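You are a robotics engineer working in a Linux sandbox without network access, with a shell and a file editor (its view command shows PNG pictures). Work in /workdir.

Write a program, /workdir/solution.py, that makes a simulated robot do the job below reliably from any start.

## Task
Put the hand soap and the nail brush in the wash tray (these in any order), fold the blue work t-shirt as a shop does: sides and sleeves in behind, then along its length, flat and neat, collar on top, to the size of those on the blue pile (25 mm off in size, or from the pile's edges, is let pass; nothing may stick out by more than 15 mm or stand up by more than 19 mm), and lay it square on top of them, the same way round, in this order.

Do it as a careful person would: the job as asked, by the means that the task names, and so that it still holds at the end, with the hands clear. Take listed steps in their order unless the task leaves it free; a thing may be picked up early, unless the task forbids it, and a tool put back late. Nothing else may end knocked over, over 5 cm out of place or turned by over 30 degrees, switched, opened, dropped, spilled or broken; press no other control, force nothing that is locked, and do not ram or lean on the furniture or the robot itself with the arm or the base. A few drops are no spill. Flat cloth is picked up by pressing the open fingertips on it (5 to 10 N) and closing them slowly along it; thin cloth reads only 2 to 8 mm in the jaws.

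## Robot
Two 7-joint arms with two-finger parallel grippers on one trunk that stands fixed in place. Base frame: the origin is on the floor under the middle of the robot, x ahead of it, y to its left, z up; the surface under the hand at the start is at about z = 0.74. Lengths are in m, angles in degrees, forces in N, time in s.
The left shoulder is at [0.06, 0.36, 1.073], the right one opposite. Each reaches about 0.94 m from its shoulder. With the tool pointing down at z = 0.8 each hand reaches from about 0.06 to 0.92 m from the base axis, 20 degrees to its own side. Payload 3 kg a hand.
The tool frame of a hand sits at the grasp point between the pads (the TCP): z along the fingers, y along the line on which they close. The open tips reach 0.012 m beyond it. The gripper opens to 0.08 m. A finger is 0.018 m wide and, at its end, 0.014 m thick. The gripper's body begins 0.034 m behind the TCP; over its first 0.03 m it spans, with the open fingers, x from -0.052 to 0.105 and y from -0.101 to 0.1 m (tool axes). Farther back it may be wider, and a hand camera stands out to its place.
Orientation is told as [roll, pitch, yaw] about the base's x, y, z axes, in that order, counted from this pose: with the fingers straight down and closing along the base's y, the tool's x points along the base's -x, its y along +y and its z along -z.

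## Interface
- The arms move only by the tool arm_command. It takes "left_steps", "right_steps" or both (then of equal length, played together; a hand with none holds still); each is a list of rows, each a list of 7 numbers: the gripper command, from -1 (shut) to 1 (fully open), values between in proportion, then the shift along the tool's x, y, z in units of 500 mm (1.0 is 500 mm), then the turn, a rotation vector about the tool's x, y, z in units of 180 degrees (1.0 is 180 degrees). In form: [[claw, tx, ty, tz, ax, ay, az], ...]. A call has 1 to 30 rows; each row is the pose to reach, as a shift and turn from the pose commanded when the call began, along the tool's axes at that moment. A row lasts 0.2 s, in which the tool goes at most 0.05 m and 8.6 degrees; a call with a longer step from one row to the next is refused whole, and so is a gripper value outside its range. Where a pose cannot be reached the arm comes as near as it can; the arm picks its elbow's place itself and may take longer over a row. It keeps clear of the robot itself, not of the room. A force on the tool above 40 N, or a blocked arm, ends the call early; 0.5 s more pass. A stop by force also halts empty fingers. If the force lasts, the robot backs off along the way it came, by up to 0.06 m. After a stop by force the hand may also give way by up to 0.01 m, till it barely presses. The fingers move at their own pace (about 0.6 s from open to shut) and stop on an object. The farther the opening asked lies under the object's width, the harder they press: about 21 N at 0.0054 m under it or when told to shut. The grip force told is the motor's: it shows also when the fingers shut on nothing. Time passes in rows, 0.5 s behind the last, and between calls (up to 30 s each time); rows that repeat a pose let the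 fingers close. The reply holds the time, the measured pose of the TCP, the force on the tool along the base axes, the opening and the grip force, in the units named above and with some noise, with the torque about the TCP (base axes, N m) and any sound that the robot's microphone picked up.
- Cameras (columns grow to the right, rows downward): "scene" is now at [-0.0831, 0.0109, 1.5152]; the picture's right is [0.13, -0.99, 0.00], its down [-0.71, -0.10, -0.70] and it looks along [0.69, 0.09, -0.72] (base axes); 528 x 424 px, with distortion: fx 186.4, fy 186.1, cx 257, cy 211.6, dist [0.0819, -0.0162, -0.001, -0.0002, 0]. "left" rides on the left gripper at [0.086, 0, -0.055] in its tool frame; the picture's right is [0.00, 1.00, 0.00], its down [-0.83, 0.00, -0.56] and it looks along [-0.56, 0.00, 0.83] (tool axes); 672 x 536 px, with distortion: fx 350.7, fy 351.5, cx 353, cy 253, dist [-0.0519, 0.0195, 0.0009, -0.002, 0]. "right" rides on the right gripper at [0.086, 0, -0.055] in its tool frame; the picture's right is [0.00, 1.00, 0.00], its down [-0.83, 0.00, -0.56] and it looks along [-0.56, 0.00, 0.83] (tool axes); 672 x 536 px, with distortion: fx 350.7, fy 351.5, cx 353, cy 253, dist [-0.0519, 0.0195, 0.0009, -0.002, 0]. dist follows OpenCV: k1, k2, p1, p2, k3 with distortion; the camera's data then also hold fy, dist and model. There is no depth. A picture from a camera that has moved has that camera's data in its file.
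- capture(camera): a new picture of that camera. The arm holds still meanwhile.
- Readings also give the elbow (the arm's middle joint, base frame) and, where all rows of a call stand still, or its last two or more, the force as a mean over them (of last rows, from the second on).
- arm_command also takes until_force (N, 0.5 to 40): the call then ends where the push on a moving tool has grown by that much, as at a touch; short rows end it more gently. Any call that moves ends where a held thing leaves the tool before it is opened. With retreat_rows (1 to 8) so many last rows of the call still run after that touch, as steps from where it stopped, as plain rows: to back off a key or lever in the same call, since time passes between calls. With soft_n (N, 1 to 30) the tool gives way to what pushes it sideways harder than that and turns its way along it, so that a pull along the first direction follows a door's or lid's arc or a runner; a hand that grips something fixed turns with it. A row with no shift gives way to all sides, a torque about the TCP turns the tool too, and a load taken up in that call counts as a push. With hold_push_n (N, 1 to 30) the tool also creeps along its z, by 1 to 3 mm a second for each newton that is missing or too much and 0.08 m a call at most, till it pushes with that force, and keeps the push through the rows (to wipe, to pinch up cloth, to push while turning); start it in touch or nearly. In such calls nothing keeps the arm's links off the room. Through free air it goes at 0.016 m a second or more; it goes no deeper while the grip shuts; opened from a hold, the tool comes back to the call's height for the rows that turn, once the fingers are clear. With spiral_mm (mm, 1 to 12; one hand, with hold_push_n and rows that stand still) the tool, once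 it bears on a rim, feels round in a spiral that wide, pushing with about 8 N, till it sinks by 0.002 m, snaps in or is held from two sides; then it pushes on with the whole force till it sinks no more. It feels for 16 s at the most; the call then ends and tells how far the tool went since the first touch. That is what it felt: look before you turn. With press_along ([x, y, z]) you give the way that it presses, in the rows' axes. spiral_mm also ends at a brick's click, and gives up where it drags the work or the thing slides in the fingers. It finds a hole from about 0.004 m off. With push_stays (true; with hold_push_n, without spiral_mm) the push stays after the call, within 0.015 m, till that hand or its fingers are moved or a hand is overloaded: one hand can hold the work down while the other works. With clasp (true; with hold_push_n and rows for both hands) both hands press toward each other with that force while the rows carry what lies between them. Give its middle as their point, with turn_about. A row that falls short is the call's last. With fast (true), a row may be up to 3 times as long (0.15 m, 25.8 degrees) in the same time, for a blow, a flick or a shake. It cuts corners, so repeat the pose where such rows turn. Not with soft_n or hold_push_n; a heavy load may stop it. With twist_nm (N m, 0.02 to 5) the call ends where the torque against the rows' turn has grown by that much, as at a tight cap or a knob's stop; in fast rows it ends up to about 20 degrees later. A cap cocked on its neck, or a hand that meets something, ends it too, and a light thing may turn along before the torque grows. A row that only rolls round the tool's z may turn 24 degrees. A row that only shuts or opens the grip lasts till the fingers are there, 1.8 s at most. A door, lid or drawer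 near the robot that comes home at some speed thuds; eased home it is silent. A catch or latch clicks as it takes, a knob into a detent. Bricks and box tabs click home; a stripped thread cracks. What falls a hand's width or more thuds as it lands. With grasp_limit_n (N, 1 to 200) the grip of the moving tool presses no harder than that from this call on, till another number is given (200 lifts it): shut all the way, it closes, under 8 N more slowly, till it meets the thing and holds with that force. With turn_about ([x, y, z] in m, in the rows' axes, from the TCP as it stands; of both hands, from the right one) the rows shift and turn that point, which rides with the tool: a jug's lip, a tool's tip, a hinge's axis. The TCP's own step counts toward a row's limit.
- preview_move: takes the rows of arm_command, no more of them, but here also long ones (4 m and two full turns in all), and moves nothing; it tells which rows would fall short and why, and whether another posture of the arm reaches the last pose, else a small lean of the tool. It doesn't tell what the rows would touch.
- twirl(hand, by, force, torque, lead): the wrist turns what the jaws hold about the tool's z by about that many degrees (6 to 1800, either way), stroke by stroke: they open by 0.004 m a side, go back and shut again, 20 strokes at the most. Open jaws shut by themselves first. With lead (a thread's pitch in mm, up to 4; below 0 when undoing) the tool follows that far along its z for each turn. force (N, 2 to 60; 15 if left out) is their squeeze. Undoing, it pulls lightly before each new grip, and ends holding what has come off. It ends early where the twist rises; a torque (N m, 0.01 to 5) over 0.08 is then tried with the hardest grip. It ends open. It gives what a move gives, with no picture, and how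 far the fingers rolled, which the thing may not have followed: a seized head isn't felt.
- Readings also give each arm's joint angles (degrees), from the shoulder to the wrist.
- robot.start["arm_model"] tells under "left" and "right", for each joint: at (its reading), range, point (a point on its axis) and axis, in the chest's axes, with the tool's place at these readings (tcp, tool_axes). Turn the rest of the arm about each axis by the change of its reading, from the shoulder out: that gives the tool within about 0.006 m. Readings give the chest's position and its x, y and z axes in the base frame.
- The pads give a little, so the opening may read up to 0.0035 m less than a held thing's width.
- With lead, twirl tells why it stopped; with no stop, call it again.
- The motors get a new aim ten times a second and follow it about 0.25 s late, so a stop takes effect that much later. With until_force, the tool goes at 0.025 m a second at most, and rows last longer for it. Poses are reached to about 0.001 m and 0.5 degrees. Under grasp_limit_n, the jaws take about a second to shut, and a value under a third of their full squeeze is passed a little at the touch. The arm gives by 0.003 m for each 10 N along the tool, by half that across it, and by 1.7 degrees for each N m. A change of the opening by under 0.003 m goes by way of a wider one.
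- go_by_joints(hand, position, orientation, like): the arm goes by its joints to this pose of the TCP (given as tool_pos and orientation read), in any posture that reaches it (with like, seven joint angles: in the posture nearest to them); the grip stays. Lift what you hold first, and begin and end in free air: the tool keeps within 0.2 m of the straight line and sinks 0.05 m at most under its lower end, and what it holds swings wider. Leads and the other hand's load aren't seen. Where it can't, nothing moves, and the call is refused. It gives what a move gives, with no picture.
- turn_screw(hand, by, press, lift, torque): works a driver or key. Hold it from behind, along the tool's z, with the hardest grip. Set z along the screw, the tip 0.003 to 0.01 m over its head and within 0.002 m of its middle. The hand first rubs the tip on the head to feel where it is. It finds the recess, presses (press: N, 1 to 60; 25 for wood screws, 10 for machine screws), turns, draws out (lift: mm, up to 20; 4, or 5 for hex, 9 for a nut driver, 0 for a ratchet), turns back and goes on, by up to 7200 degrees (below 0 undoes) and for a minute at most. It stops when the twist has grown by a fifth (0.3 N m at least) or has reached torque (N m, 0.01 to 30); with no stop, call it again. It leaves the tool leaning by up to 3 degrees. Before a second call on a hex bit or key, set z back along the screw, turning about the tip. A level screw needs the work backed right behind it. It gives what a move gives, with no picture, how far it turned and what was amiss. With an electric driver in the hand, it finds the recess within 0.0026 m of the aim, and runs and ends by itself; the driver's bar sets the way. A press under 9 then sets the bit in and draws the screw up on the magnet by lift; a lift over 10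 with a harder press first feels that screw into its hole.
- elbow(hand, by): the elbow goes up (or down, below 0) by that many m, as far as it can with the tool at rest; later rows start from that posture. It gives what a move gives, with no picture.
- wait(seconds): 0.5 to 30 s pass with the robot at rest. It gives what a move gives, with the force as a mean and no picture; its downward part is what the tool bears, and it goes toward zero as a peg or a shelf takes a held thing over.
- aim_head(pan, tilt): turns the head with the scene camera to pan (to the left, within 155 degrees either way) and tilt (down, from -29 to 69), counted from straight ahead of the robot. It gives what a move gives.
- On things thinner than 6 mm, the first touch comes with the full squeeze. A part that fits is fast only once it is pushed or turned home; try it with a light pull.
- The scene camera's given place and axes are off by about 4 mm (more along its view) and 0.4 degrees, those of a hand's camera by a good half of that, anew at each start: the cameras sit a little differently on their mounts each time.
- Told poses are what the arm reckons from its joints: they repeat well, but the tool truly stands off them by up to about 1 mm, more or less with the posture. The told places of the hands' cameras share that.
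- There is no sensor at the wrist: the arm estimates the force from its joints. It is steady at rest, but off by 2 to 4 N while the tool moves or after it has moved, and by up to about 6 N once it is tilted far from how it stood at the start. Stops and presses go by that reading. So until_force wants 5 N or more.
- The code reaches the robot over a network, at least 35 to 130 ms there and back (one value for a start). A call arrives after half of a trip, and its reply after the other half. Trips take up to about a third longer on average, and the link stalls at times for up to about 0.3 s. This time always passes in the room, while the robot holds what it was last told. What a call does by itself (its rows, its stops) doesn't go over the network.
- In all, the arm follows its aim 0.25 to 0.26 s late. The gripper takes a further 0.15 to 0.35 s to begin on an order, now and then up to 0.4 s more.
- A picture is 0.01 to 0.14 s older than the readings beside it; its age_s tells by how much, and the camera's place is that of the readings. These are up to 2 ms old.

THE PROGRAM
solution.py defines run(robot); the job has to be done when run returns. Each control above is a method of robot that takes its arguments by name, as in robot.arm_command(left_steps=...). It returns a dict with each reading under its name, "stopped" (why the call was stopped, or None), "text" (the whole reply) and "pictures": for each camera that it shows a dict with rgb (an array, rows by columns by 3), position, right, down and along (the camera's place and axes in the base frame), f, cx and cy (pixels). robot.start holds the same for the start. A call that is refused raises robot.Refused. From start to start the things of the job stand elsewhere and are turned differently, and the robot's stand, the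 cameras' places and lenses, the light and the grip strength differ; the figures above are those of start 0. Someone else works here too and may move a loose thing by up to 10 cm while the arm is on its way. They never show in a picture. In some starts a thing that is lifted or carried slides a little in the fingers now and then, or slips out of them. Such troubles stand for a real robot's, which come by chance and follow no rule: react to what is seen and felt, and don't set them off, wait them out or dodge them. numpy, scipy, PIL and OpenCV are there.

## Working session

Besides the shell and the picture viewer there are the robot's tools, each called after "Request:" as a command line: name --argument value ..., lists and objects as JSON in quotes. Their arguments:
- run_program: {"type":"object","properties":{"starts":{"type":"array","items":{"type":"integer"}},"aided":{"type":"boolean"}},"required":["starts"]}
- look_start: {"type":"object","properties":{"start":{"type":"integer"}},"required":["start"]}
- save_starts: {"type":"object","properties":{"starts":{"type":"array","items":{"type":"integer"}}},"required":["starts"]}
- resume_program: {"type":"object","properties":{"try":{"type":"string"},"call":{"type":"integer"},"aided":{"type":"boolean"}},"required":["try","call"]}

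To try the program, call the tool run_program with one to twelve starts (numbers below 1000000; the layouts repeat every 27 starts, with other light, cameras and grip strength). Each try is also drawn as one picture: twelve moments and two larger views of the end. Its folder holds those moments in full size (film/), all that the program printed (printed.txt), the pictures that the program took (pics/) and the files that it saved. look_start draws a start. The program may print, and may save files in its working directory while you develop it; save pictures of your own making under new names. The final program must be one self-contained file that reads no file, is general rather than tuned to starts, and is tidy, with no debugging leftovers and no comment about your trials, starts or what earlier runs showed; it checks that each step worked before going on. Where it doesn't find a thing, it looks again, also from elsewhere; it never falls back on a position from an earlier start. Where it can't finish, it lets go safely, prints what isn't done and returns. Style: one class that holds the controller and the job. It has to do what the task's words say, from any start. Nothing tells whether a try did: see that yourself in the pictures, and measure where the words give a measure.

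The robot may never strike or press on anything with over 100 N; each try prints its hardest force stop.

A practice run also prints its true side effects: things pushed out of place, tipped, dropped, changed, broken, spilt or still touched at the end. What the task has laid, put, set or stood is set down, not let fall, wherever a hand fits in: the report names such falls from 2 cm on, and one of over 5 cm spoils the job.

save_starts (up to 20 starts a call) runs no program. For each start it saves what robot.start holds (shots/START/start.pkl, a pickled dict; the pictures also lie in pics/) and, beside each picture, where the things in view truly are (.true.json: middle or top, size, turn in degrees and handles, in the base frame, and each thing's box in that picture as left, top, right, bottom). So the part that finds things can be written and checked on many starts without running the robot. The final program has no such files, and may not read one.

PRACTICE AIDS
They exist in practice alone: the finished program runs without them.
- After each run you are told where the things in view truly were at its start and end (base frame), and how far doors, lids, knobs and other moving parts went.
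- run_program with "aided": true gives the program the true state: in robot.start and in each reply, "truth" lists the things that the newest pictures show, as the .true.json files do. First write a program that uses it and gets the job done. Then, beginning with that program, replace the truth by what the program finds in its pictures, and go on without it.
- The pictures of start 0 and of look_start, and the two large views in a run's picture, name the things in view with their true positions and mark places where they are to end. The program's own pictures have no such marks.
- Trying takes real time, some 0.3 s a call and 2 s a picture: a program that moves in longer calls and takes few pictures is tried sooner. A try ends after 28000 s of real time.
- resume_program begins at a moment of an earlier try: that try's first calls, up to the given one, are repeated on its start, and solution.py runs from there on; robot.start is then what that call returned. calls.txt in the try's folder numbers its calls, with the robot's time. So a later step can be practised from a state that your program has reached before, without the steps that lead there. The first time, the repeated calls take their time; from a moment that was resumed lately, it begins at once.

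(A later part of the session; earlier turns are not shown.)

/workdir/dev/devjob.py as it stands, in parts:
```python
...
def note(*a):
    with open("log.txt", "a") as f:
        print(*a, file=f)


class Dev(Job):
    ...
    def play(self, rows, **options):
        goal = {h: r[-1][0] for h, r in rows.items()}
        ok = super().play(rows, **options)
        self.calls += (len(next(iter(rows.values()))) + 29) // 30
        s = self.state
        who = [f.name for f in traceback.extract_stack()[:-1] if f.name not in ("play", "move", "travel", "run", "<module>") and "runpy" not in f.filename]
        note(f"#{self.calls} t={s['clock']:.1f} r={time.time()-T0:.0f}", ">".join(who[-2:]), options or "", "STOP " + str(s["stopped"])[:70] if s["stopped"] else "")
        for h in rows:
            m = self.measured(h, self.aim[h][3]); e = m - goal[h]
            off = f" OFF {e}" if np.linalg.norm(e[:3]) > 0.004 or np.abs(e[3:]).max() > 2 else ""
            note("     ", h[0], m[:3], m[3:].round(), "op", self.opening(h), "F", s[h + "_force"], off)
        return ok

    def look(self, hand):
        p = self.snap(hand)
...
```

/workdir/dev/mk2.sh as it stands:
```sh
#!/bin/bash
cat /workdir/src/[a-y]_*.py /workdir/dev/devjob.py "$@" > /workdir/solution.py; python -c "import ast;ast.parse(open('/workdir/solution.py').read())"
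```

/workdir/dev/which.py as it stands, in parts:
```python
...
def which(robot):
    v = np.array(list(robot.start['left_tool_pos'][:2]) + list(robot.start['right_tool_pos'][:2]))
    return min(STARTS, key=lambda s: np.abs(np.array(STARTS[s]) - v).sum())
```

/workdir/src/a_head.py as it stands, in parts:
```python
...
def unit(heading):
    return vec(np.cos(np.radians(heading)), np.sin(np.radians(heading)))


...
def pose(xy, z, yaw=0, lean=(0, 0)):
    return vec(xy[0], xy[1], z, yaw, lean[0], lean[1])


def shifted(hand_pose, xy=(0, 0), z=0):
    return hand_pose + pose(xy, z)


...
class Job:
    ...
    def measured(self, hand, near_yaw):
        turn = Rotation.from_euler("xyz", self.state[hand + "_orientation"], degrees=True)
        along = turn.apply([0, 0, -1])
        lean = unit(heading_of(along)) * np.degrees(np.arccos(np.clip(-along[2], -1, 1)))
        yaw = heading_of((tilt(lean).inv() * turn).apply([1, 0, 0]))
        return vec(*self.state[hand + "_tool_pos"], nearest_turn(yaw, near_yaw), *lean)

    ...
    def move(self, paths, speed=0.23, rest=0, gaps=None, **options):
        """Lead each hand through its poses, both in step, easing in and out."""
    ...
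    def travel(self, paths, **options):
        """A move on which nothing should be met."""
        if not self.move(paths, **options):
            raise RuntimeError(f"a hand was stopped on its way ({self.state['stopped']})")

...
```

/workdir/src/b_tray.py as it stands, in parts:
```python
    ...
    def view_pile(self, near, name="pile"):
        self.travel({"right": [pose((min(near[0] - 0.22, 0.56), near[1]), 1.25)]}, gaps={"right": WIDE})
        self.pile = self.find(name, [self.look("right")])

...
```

```bash
cd /workdir; for s in 12 8 7 0; do echo == $s; sed -n '/fetch_pile/,$p' runs/021_start$s/log.txt | grep -E "spot pile|STOP|OFF|Error|home|shove .'until" | grep -v " 0.8[345]. *\] " | grep -v " 0.7[89]. *\] \[ *-*[0-9]*. *1[0-9]" | cut -c1-110 | head -22 ; done
```

```text
== 12
   spot pile [  0.836  -0.521 -14.036   0.347   0.283]
   spot pile [  0.642  -0.566 -14.621   0.349   0.282]
#59 t=111.7 r=287 fetch_pile>shove {'until_force': 8} 
   spot pile [ 0.628 -0.442 20.556  0.351  0.276]
#65 t=128.6 r=331 return_pile>shove {'until_force': 8} 
   spot pile [ 0.632 -0.467 14.036  0.348  0.275]
#71 t=141.6 r=364 return_pile>shove {'until_force': 8} 
#72 t=144.9 r=371 return_pile>shove  STOP stopped in row 14 (right hand): the force on the tool passed its lim
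      r [ 0.602 -0.372  0.761] [-6. 20. -4.] op 0.0799 F [-0.9, -0.1, 3.5]  OFF [-0.083 -0.015  0.004  7.787  
      r [ 0.582 -0.402  0.915] [-5. 17. -3.] op 0.0799 F [-0.5, 0.1, 1.6]  OFF [ 0.022  0.12  -0.335 -5.023 16
   spot pile None
      l [0.502 0.507 1.088] [-85.   0.   0.] op 0.0799 F [1.2, 0.0, 2.7]  OFF [ -0.048   0.257  -0.162 -85.1  
      r [ 0.58  -0.402  0.919] [-5. 17. -3.] op 0.0799 F [0.4, 0.3, 1.2]  OFF [ 0.03  -0.002 -0.331 -5.023 16.
   spot pile None
   spot pile None
      l [0.504 0.509 1.098] [-80.   0.   0.] op 0.0799 F [0.5, -3.1, 1.8]  OFF [ -0.046  -0.041  -0.152 -80.5 
      r [ 0.579 -0.398  0.922] [-5. 17. -3.] op 0.0799 F [0.1, 0.1, 1.1]  OFF [ 0.029 -0.297 -0.328 -5.03  17.
   spot pile None
   spot pile None
      l [0.507 0.482 1.106] [-76.   0.   0.] op 0.0799 F [0.1, 0.2, -1.0]  OFF [ -0.043   0.482  -0.144 -76.2 
      r [ 0.577 -0.4    0.925] [-5. 17. -3.] op 0.0799 F [-0.8, -0.4, -0.2]  OFF [ 0.027  0.2   -0.325 -5.03  
   spot pile None
== 8
   spot pile [ 0.761 -0.533 12.095  0.352  0.282]
#49 t=87.8 r=214 fetch_pile>drag_pile  STOP stopped in row 4 (right hand): the force on the tool passed its li
   spot pile None
   spot pile None
   spot pile [ 0.761 -0.531 11.31   0.352  0.277]
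   spot pile [ 0.644 -0.44  10.784  0.354  0.282]
#63 t=118.0 r=271 fetch_pile>shove {'until_force': 8} 
   spot pile [ 0.642 -0.436 11.768  0.353  0.282]
#69 t=132.1 r=288 return_pile>shove {'until_force': 8} 
#70 t=133.8 r=292 return_pile>shove  STOP stopped in row 6 (right hand): the force on the tool passed its limi
      r [ 0.614 -0.311  0.757] [102.   4. -19.] op 0.0799 F [-2.3, -0.2, -1.9]  OFF [-0.019  0.092  0.    -0.4
   spot pile [ 0.647 -0.461 12.926  0.353  0.282]
#75 t=146.6 r=308 return_pile>shove {'until_force': 8} 
   spot pile [ 0.67  -0.551 12.724  0.353  0.279]
#81 t=159.9 r=326 return_pile>shove {'until_force': 8} 
#82 t=161.5 r=329 return_pile>shove  STOP stopped in row 6 (right hand): the force on the tool passed its limi
      r [ 0.507 -0.584  0.759] [13. 19.  4.] op 0.0799 F [-1.4, 1.4, -1.3]  OFF [-0.067 -0.016  0.002  0.435 -
   spot pile [ 0.689 -0.548 14.036  0.352  0.279]
#87 t=171.5 r=341 return_pile>shove {'until_force': 8} 
#88 t=173.1 r=343 return_pile>shove  STOP stopped in row 6 (right hand): the force on the tool passed its limi
      r [ 0.523 -0.576  0.759] [13. 20.  5.] op 0.0799 F [-0.9, 1.0, 0.8]  OFF [-0.05  -0.018  0.002  0.923  0
   spot pile [ 0.706 -0.54  14.036  0.351  0.278]
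== 7
   spot pile [ 0.812 -0.427 -5.711  0.352  0.283]
#40 t=75.3 r=148 fetch_pile>drag_pile  STOP stopped in row 8 (right hand): the force on the tool passed its li
   spot pile None
   spot pile None
   spot pile [ 0.811 -0.428 -5.274  0.352  0.283]
#48 t=89.7 r=176 fetch_pile>drag_pile  STOP stopped in row 6 (right hand): the force on the tool passed its li
   spot pile None
   spot pile None
   spot pile [ 0.811 -0.427 -5.194  0.352  0.284]
   spot pile [ 0.648 -0.532 -5.906  0.355  0.284]
#62 t=119.3 r=234 fetch_pile>shove {'until_force': 8} 
   spot pile [ 0.63  -0.445 19.179  0.355  0.28 ]
#68 t=135.2 r=261 return_pile>shove {'until_force': 8} 
   spot pile [ 0.623 -0.411 10.62   0.355  0.284]
#74 t=148.6 r=289 return_pile>shove {'until_force': 8} 
#75 t=152.0 r=308 return_pile>shove  STOP stopped in row 14 (right hand): the force on the tool passed its lim
      r [ 0.607 -0.346  0.761] [-4. 20. -2.] op 0.08 F [-1.4, 1.5, 1.3]  OFF [-0.022 -0.005  0.004  1.64   0.1
      r [ 0.586 -0.362  0.914] [-4. 17. -2.] op 0.08 F [-1.3, -0.3, -0.6]  OFF [ 0.026  0.066 -0.336 -3.605 16
   spot pile None
      l [0.504 0.5   1.094] [-0. -0.  0.] op 0.0796 F [1.5, 0.1, -0.1]  OFF [-0.046  0.25  -0.156 -0.1   -0.1 
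      r [ 0.584 -0.363  0.919] [-4. 17. -2.] op 0.08 F [-0.3, 0.6, -0.7]  OFF [ 0.034  0.037 -0.331 -3.607 17.
   spot pile None
== 0
   spot pile [ 0.786 -0.542 -7.595  0.347  0.282]
   spot pile [ 0.646 -0.542 -6.116  0.347  0.281]
#46 t=88.6 r=176 fetch_pile>shove {'until_force': 8} 
   spot pile [ 0.626 -0.443 20.556  0.347  0.276]
#52 t=104.9 r=222 return_pile>shove {'until_force': 8} 
   spot pile [ 0.634 -0.52   0.     0.345  0.273]
#58 t=118.9 r=261 return_pile>shove {'until_force': 8} 
#59 t=121.0 r=264 return_pile>shove  STOP stopped in row 8 (right hand): the force on the tool passed its limi
      r [ 0.518 -0.487  0.759] [-3. 20. -1.] op 0.0796 F [0.1, -0.7, -0.2]  OFF [-0.09  -0.006  0.002  4.295  
   spot pile [ 0.7   -0.521 -0.924  0.347  0.276]
#64 t=132.1 r=281 return_pile>shove {'until_force': 8} 
#65 t=133.9 r=283 return_pile>shove  STOP stopped in row 7 (right hand): the force on the tool passed its limi
      r [ 0.552 -0.474  0.76 ] [-4. 20. -2.] op 0.0796 F [-0.1, 0.3, -0.2]  OFF [-0.056 -0.008  0.003  3.372 -
   spot pile [ 0.733 -0.519 -3.18   0.343  0.276]
#70 t=145.5 r=302 return_pile>shove {'until_force': 8} 
   spot pile [ 0.729 -0.537 -4.764  0.342  0.277]
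#76 t=158.7 r=318 return_pile>shove {'until_force': 8} 
#77 t=160.0 r=320 return_pile>shove  STOP stopped in row 4 (right hand): the force on the tool passed its limi
      r [ 0.548 -0.496  0.757] [-5. 20. -2.] op 0.0796 F [-0.4, 1.1, 0.4]  OFF [-0.059 -0.003 -0.     2.66  -0
   spot pile [ 0.73  -0.538 -3.945  0.342  0.276]
#82 t=170.0 r=333 return_pile>shove {'until_force': 8} 
#83 t=171.5 r=335 return_pile>shove  STOP stopped in row 5 (right hand): the force on the tool passed its limi
```

```bash
cd /workdir; sed -n '45,56p' runs/021_start8/calls.txt | cut -c1-260; grep -A2 -E "^#(48|49|50|51) " runs/021_start8/log.txt | cut -c1-190;  grep -A2 -E "^#(71|72|73|74|75) " runs/021_start12/log.txt | cut -c1-190; ls runs/021_start8/pics | tail -40 | tr '\n' ' '
```

```text
45 80.6 s arm_command
46 80.7 s capture
47 84.2 s arm_command
48 86.6 s arm_command
49 87.8 s arm_command
50 89.2 s arm_command
51 92.8 s arm_command
52 92.9 s capture
53 96.7 s arm_command
54 96.7 s capture
55 96.8 s capture
56 100.7 s arm_command
#48 t=86.6 r=210 fetch_pile>drag_pile  
      r [ 0.743 -0.538  0.789] [32. 10.  6.] op 0.0799 F [-7.9, 2.5, 21.0]  OFF [ 0.002 -0.001  0.011  0.205 -0.023  0.036]
#49 t=87.8 r=214 fetch_pile>drag_pile  STOP stopped in row 4 (right hand): the force on the tool passed its limit 
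      r [ 0.743 -0.538  0.79 ] [32. 10.  7.] op 0.0799 F [-1.7, -0.6, 4.8]  OFF [ 0.125 -0.1    0.012  0.205  0.231  0.197]
#50 t=89.2 r=218 fetch_pile>drag_pile  
      r [ 0.742 -0.538  0.859] [32. 10.  7.] op 0.0799 F [-1.3, 0.1, -1.4] 
#51 t=92.8 r=221 fetch_pile>view_pile  
      r [ 0.424 -0.44   1.248] [-0.  0. -0.] op 0.0799 F [-0.9, 0.3, -0.7] 
#52 pic right {'own_corners': [[0.737, 0.15, 0.75], [0.764, 0.064, 0.741], [0.823, 0.102, 0.741], [0.798, 0.021, 0.784]], 'neck': [0.762, 0.011, 0.776], 'top_z': 0.812}
#71 t=141.6 r=364 return_pile>shove {'until_force': 8} 
      r [ 0.415 -0.452  0.757] [14. 19.  5.] op 0.0799 F [0.2, 0.9, 0.7] 
#72 t=144.9 r=371 return_pile>shove  STOP stopped in row 14 (right hand): the force on the tool passed its limit
      r [ 0.602 -0.372  0.761] [-6. 20. -4.] op 0.0799 F [-0.9, -0.1, 3.5]  OFF [-0.083 -0.015  0.004  7.787  0.533  1.318]
#73 t=146.4 r=374 return_pile>shove  
      r [ 0.587 -0.376  0.845] [-6. 20. -3.] op 0.0799 F [0.5, -0.3, 0.3] 
#74 t=148.1 r=376 return_pile>view_pile  
      r [ 0.582 -0.402  0.915] [-5. 17. -3.] op 0.0799 F [-0.5, 0.1, 1.6]  OFF [ 0.022  0.12  -0.335 -5.023 16.709 -2.93 ]
#75 pic right {'own_corners': [[0.736, 0.149, 0.751], [0.764, 0.064, 0.741], [0.823, 0.102, 0.741], [0.799, 0.018, 0.783]], 'neck': [0.762, 0.011, 0.776], 'top_z': 0.809}
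      true pile [0.79, -0.46, 0.769] -4.0
   spot pile None
014_left.json 014_left.png 016_left.json 016_left.png 027_left.json 027_left.png 029_right.json 029_right.png 030_left.json 030_left.png 033_right.json 033_right.png 043_right.json 043_right.png 046_left.json 046_left.png 056_left.json 056_left.png 059_right.json 059_right.png 067_right.json 067_right.png 069_left.json 069_left.png 070_right.json 070_right.png 078_right.json 078_right.png 086_right.json 086_right.png 094_right.json 094_right.png 101_right.json 101_right.png 108_right.json 108_right.png 115_right.json 115_right.png 122_right.json 122_right.png 
```

View /workdir/runs/021_start12/film.png

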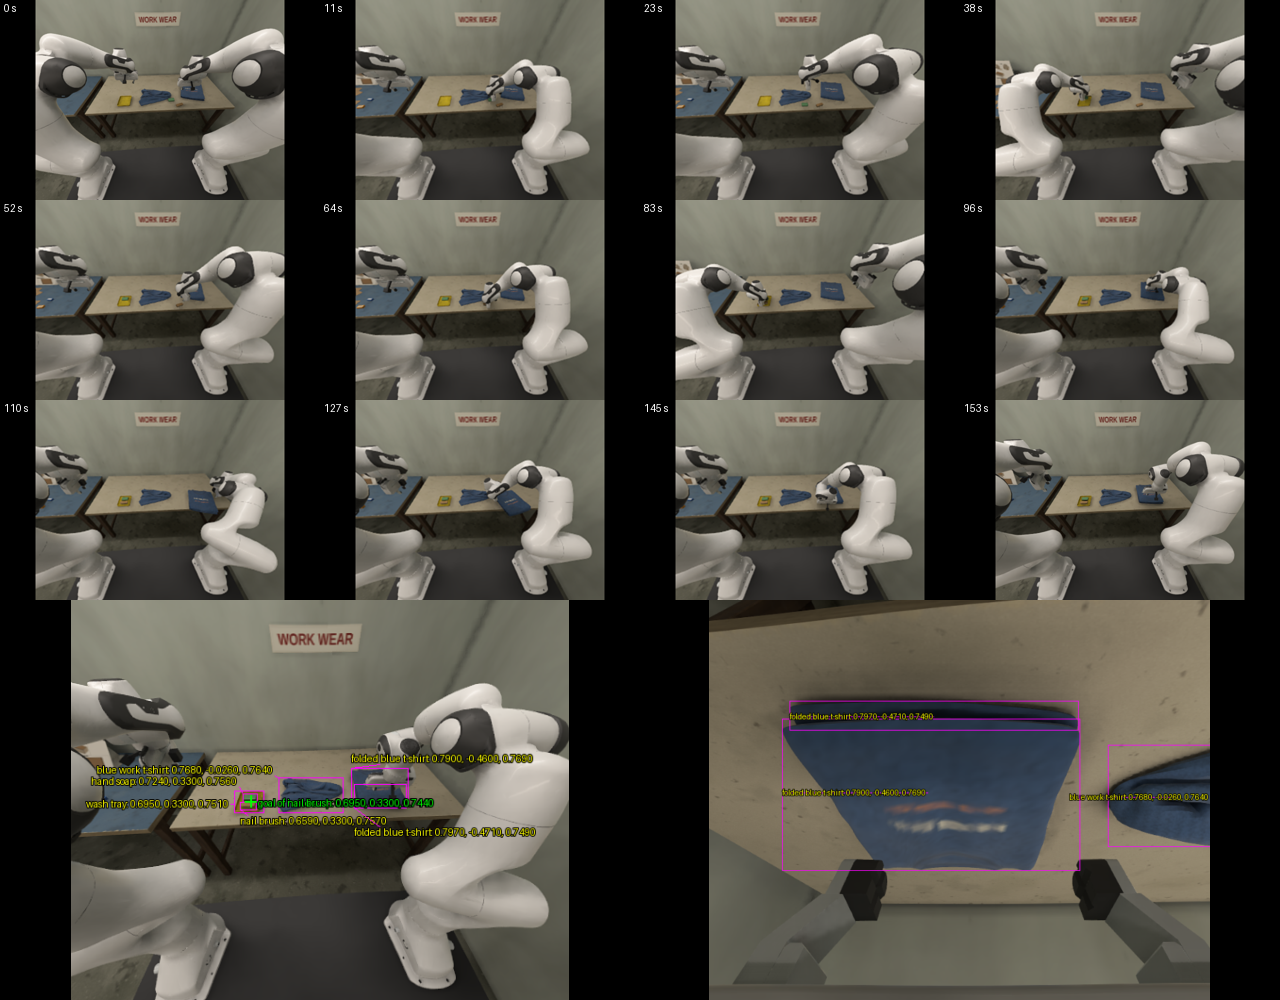

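```bash
cd /workdir; python - <<'E'
s=open('dev/devjob.py').read()
s=s.replace('''        return ok

    def look''','''            if s["stopped"] or "OFF" in off: note("        q", s[h + "_joint angles"])
        t = [l for l in s["text"].split("\\n") if not l.startswith(("left_", "right_", "clock", "chest", "head"))]
        if s["stopped"] or any(np.linalg.norm(self.measured(h, 0)[:3] - goal[h][:3]) > 0.02 for h in rows): note("        TEXT", " | ".join(t)[:600])
        return ok

    def look''')
open('dev/devjob.py','w').write(s)
E
cat > dev/r7.py <<'E'

def run(robot):
    n = which(robot)
    j = Dev(robot)
    j.view_pile((0.8, -0.5))
    c = j.pile[:2].copy()
    for k, (head, yaw, lean, z, speed) in enumerate([(141, 32, 12, 0.778, 0.06), (-39, 32, 12, 0.778, 0.06), (180, 0, 12, 0.778, 0.06), (0, 0, 12, 0.778, 0.06), (141, 32, 12, 0.781, 0.02), (-39, 32, 12, 0.781, 0.02), (141, 0, 0, 0.779, 0.06), (-39, 0, 0, 0.779, 0.06)]):
        press = pose(c - (0.04, 0), z, yaw, lean * unit(yaw))
        j.travel({"right": [shifted(press, z=0.04), shifted(press, z=0.02)]})
        if j.move({"right": [press]}, speed=0.02):
            j.aim["right"] = press
            ok = j.move({"right": [shifted(press, 0.05 * unit(head))]}, speed=speed)
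            note("RESULT", k, ok)
            c += j.aim["right"][:2] - press[:2]
        j.travel({"right": [shifted(j.aim["right"], z=0.04)]})
    j.view_pile(c)
E
dev/mk2.sh dev/which.py dev/r7.py
```

```text
(no output)
```

Request:
run_program --starts '[8,0]' --aided true

```text
start 8: the program ran to its end; ended at 58 s after 34 calls; force stops 6, the hardest at 40 N; side effects: shop pile was pushed out of place; picture: runs/022_start8/film.png
truly, at the start (base frame, m): hand soap middle [0.609, -0.075, 0.752], turned -69.0 degrees; wash tray top [0.695, 0.33, 0.744], turned -90.0 degrees; nail brush middle [0.633, -0.225, 0.753], turned -119.0 degrees; blue work t-shirt middle [0.768, -0.025, 0.764], its own corners (two of the hem, then the upper outer ends) [[0.737, 0.15, 0.75], [0.764, 0.064, 0.741], [0.823, 0.102, 0.741], [0.798, 0.021, 0.784]], the middle of its top edge [0.762, 0.011, 0.776], 22% lying open; wash tray middle [0.695, 0.33, 0.751], turned -90.0 degrees; folded blue t-shirt middle [0.776, -0.525, 0.769], turned -78.0 degrees; folded blue t-shirt middle [0.781, -0.526, 0.749], turned -81.0 degrees
truly, at the end (base frame, m): hand soap middle [0.609, -0.075, 0.752], turned -69.0 degrees; wash tray top [0.695, 0.33, 0.744], turned -90.0 degrees; nail brush middle [0.633, -0.225, 0.753], turned -119.0 degrees; blue work t-shirt middle [0.768, -0.025, 0.764], its own corners (two of the hem, then the upper outer ends) [[0.737, 0.15, 0.75], [0.764, 0.064, 0.741], [0.823, 0.102, 0.741], [0.798, 0.021, 0.784]], the middle of its top edge [0.762, 0.011, 0.776], 22% lying open; wash tray middle [0.695, 0.33, 0.751], turned -90.0 degrees

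start 0: the program ran to its end; ended at 66 s after 35 calls; force stops 4, the hardest at 40 N; side effects: shop pile was pushed out of place; picture: runs/022_start0/film.png
truly, at the start (base frame, m): hand soap middle [0.604, -0.107, 0.752], turned -89.0 degrees; wash tray top [0.695, 0.33, 0.744], turned -90.0 degrees; nail brush middle [0.621, -0.206, 0.753], turned -115.0 degrees; blue work t-shirt middle [0.768, -0.025, 0.764], its own corners (two of the hem, then the upper outer ends) [[0.737, 0.151, 0.75], [0.764, 0.064, 0.741], [0.823, 0.102, 0.741], [0.798, 0.022, 0.784]], the middle of its top edge [0.762, 0.011, 0.776], 22% lying open; wash tray middle [0.695, 0.33, 0.751], turned -90.0 degrees; folded blue t-shirt middle [0.803, -0.542, 0.769], turned -97.0 degrees; folded blue t-shirt middle [0.807, -0.555, 0.749], turned -99.0 degrees
truly, at the end (base frame, m): hand soap middle [0.604, -0.107, 0.752], turned -89.0 degrees; wash tray top [0.695, 0.33, 0.744], turned -90.0 degrees; nail brush middle [0.621, -0.206, 0.753], turned -115.0 degrees; blue work t-shirt middle [0.768, -0.025, 0.764], its own corners (two of the hem, then the upper outer ends) [[0.737, 0.151, 0.75], [0.764, 0.064, 0.741], [0.823, 0.102, 0.741], [0.798, 0.022, 0.784]], the middle of its top edge [0.762, 0.011, 0.776], 22% lying open; wash tray middle [0.695, 0.33, 0.751], turned -90.0 degrees
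```

```bash
cd /workdir; for s in 8 0; do echo == $s; grep -E "RESULT|spot" runs/022_start$s/log.txt | tr '\n' ' '; echo; grep -B3 -A3 -m2 STOP runs/022_start$s/log.txt | cut -c1-700; done
```

```text
== 8
   spot pile [ 0.761 -0.531 11.31   0.352  0.281] RESULT 0 False RESULT 1 False RESULT 4 True RESULT 5 False RESULT 6 True RESULT 7 False    spot pile [ 0.684 -0.475 11.482  0.353  0.282] 
#4 t=8.6 r=18   
      r [ 0.721 -0.532  0.789] [32. 10.  6.] op 0.0799 F [-8.8, 2.5, 22.2]  OFF [ 0.    -0.     0.011  0.     0.085  0.053]
        q [-14.6, 43.7, -0.6, 100.3, 19.3, 29.2, -63.4]
#5 t=10.2 r=23   STOP stopped in row 6 (right hand): the force on the tool passed its limit 
      r [ 0.709 -0.522  0.79 ] [32. 10.  6.] op 0.0799 F [-5.3, 2.3, 8.3]  OFF [ 0.026 -0.022  0.012 -0.1    0.266  0.141]
        q [-14.6, 41.4, 0.0, 104.4, 19.8, 27.0, -63.6]
        TEXT right joints allow a turn about the tool's z of: [200.0, -190.0] | stops so far: 1, the hardest at 40 N | stopped in row 6 (right hand): the force on the tool passed its limit at 40 N (the readings are from after the stop); the commanded pose is now the measured one
--
#8 t=14.6 r=35   
      r [ 0.708 -0.522  0.789] [32. 10.  6.] op 0.0799 F [-5.5, 3.9, 21.1]  OFF [-0.    -0.     0.011  0.     0.085  0.053]
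        q [-14.8, 41.7, 0.3, 104.2, 19.2, 27.0, -63.2]
#9 t=15.7 r=38   STOP stopped in row 3 (right hand): the force on the tool passed its limit 
      r [ 0.709 -0.523  0.79 ] [32. 10.  6.] op 0.0799 F [0.5, 0.1, 5.3]  OFF [-0.038  0.03   0.012  0.    -0.085 -0.053]
        q [-14.7, 41.5, 0.1, 104.2, 19.0, 27.4, -63.0]
        TEXT right joints allow a turn about the tool's z of: [200.0, -190.0] | stops so far: 2, the hardest at 40 N | stopped in row 3 (right hand): the force on the tool passed its limit at 40 N (the readings are from after the stop); the commanded pose is now the measured one
== 0
   spot pile [ 0.786 -0.542 -7.595  0.347  0.279] RESULT 0 True RESULT 1 False RESULT 2 True RESULT 3 False RESULT 4 True RESULT 5 False RESULT 6 True    spot pile [ 0.744 -0.506 -8.531  0.347  0.281] 
#8 t=15.1 r=36   
      r [ 0.712 -0.514  0.789] [32. 10.  6.] op 0.0799 F [-6.1, 2.1, 19.9]  OFF [-0.    -0.     0.011  0.     0.     0.   ]
        q [-12.6, 41.9, -1.2, 103.8, 20.6, 27.4, -63.2]
#9 t=17.5 r=43   STOP stopped in row 8 (right hand): the force on the tool passed its limit 
      r [ 0.751 -0.543  0.79 ] [32. 10.  6.] op 0.0799 F [-0.8, 0.5, 4.6]  OFF [ 0.     0.003  0.012  0.    -0.085 -0.053]
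        q [-13.9, 48.0, -2.1, 91.7, 18.8, 33.6, -62.3]
        TEXT right joints allow a turn about the tool's z of: [200.0, -180.0] | stops so far: 1, the hardest at 40 N | stopped in row 8 (right hand): the force on the tool passed its limit at 40 N (the readings are from after the stop); the commanded pose is now the measured one
--
#16 t=30.1 r=72   
      r [ 0.706 -0.543  0.789] [ 0. 12.  0.] op 0.0799 F [-6.4, 1.1, 19.6]  OFF [0.    0.001 0.011 0.    0.1   0.   ]
        q [-6.7, 42.1, -8.8, 105.7, 22.9, 22.3, -33.1]
#17 t=32.4 r=78   STOP stopped in row 8 (right hand): the force on the tool passed its limit 
      r [ 0.753 -0.544  0.79 ] [-0. 12. -0.] op 0.0799 F [-2.8, -1.0, 5.4]  OFF [-0.002 -0.001  0.012 -0.4   -0.1   -0.083]
        q [-4.7, 48.3, -11.2, 93.7, 22.7, 28.6, -30.0]
        TEXT right joints allow a turn about the tool's z of: [170.0, -220.0] | stops so far: 2, the hardest at 40 N | stopped in row 8 (right hand): the force on the tool passed its limit at 40 N (the readings are from after the stop); the commanded pose is now the measured one
```

```bash
cd /workdir; ls; ls src dev; wc -l src/*
```

```text
dev
pics
runs
shots
solution.py
src
start0
tmp
dev:
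base.py
devjob.py
e1.py
e2.py
e3.py
e4.py
e5.py
e6.py
mk.sh
mk2.sh
mont.py
ov.py
prep.py
r1.py
r2.py
r3.py
r4.py
r5.py
r6.py
r7.py
t1.py
vis.py
which.py

src:
a_head.py
b_tray.py
c_spread.py
  320 src/a_head.py
  179 src/b_tray.py
  143 src/c_spread.py
  642 total
```

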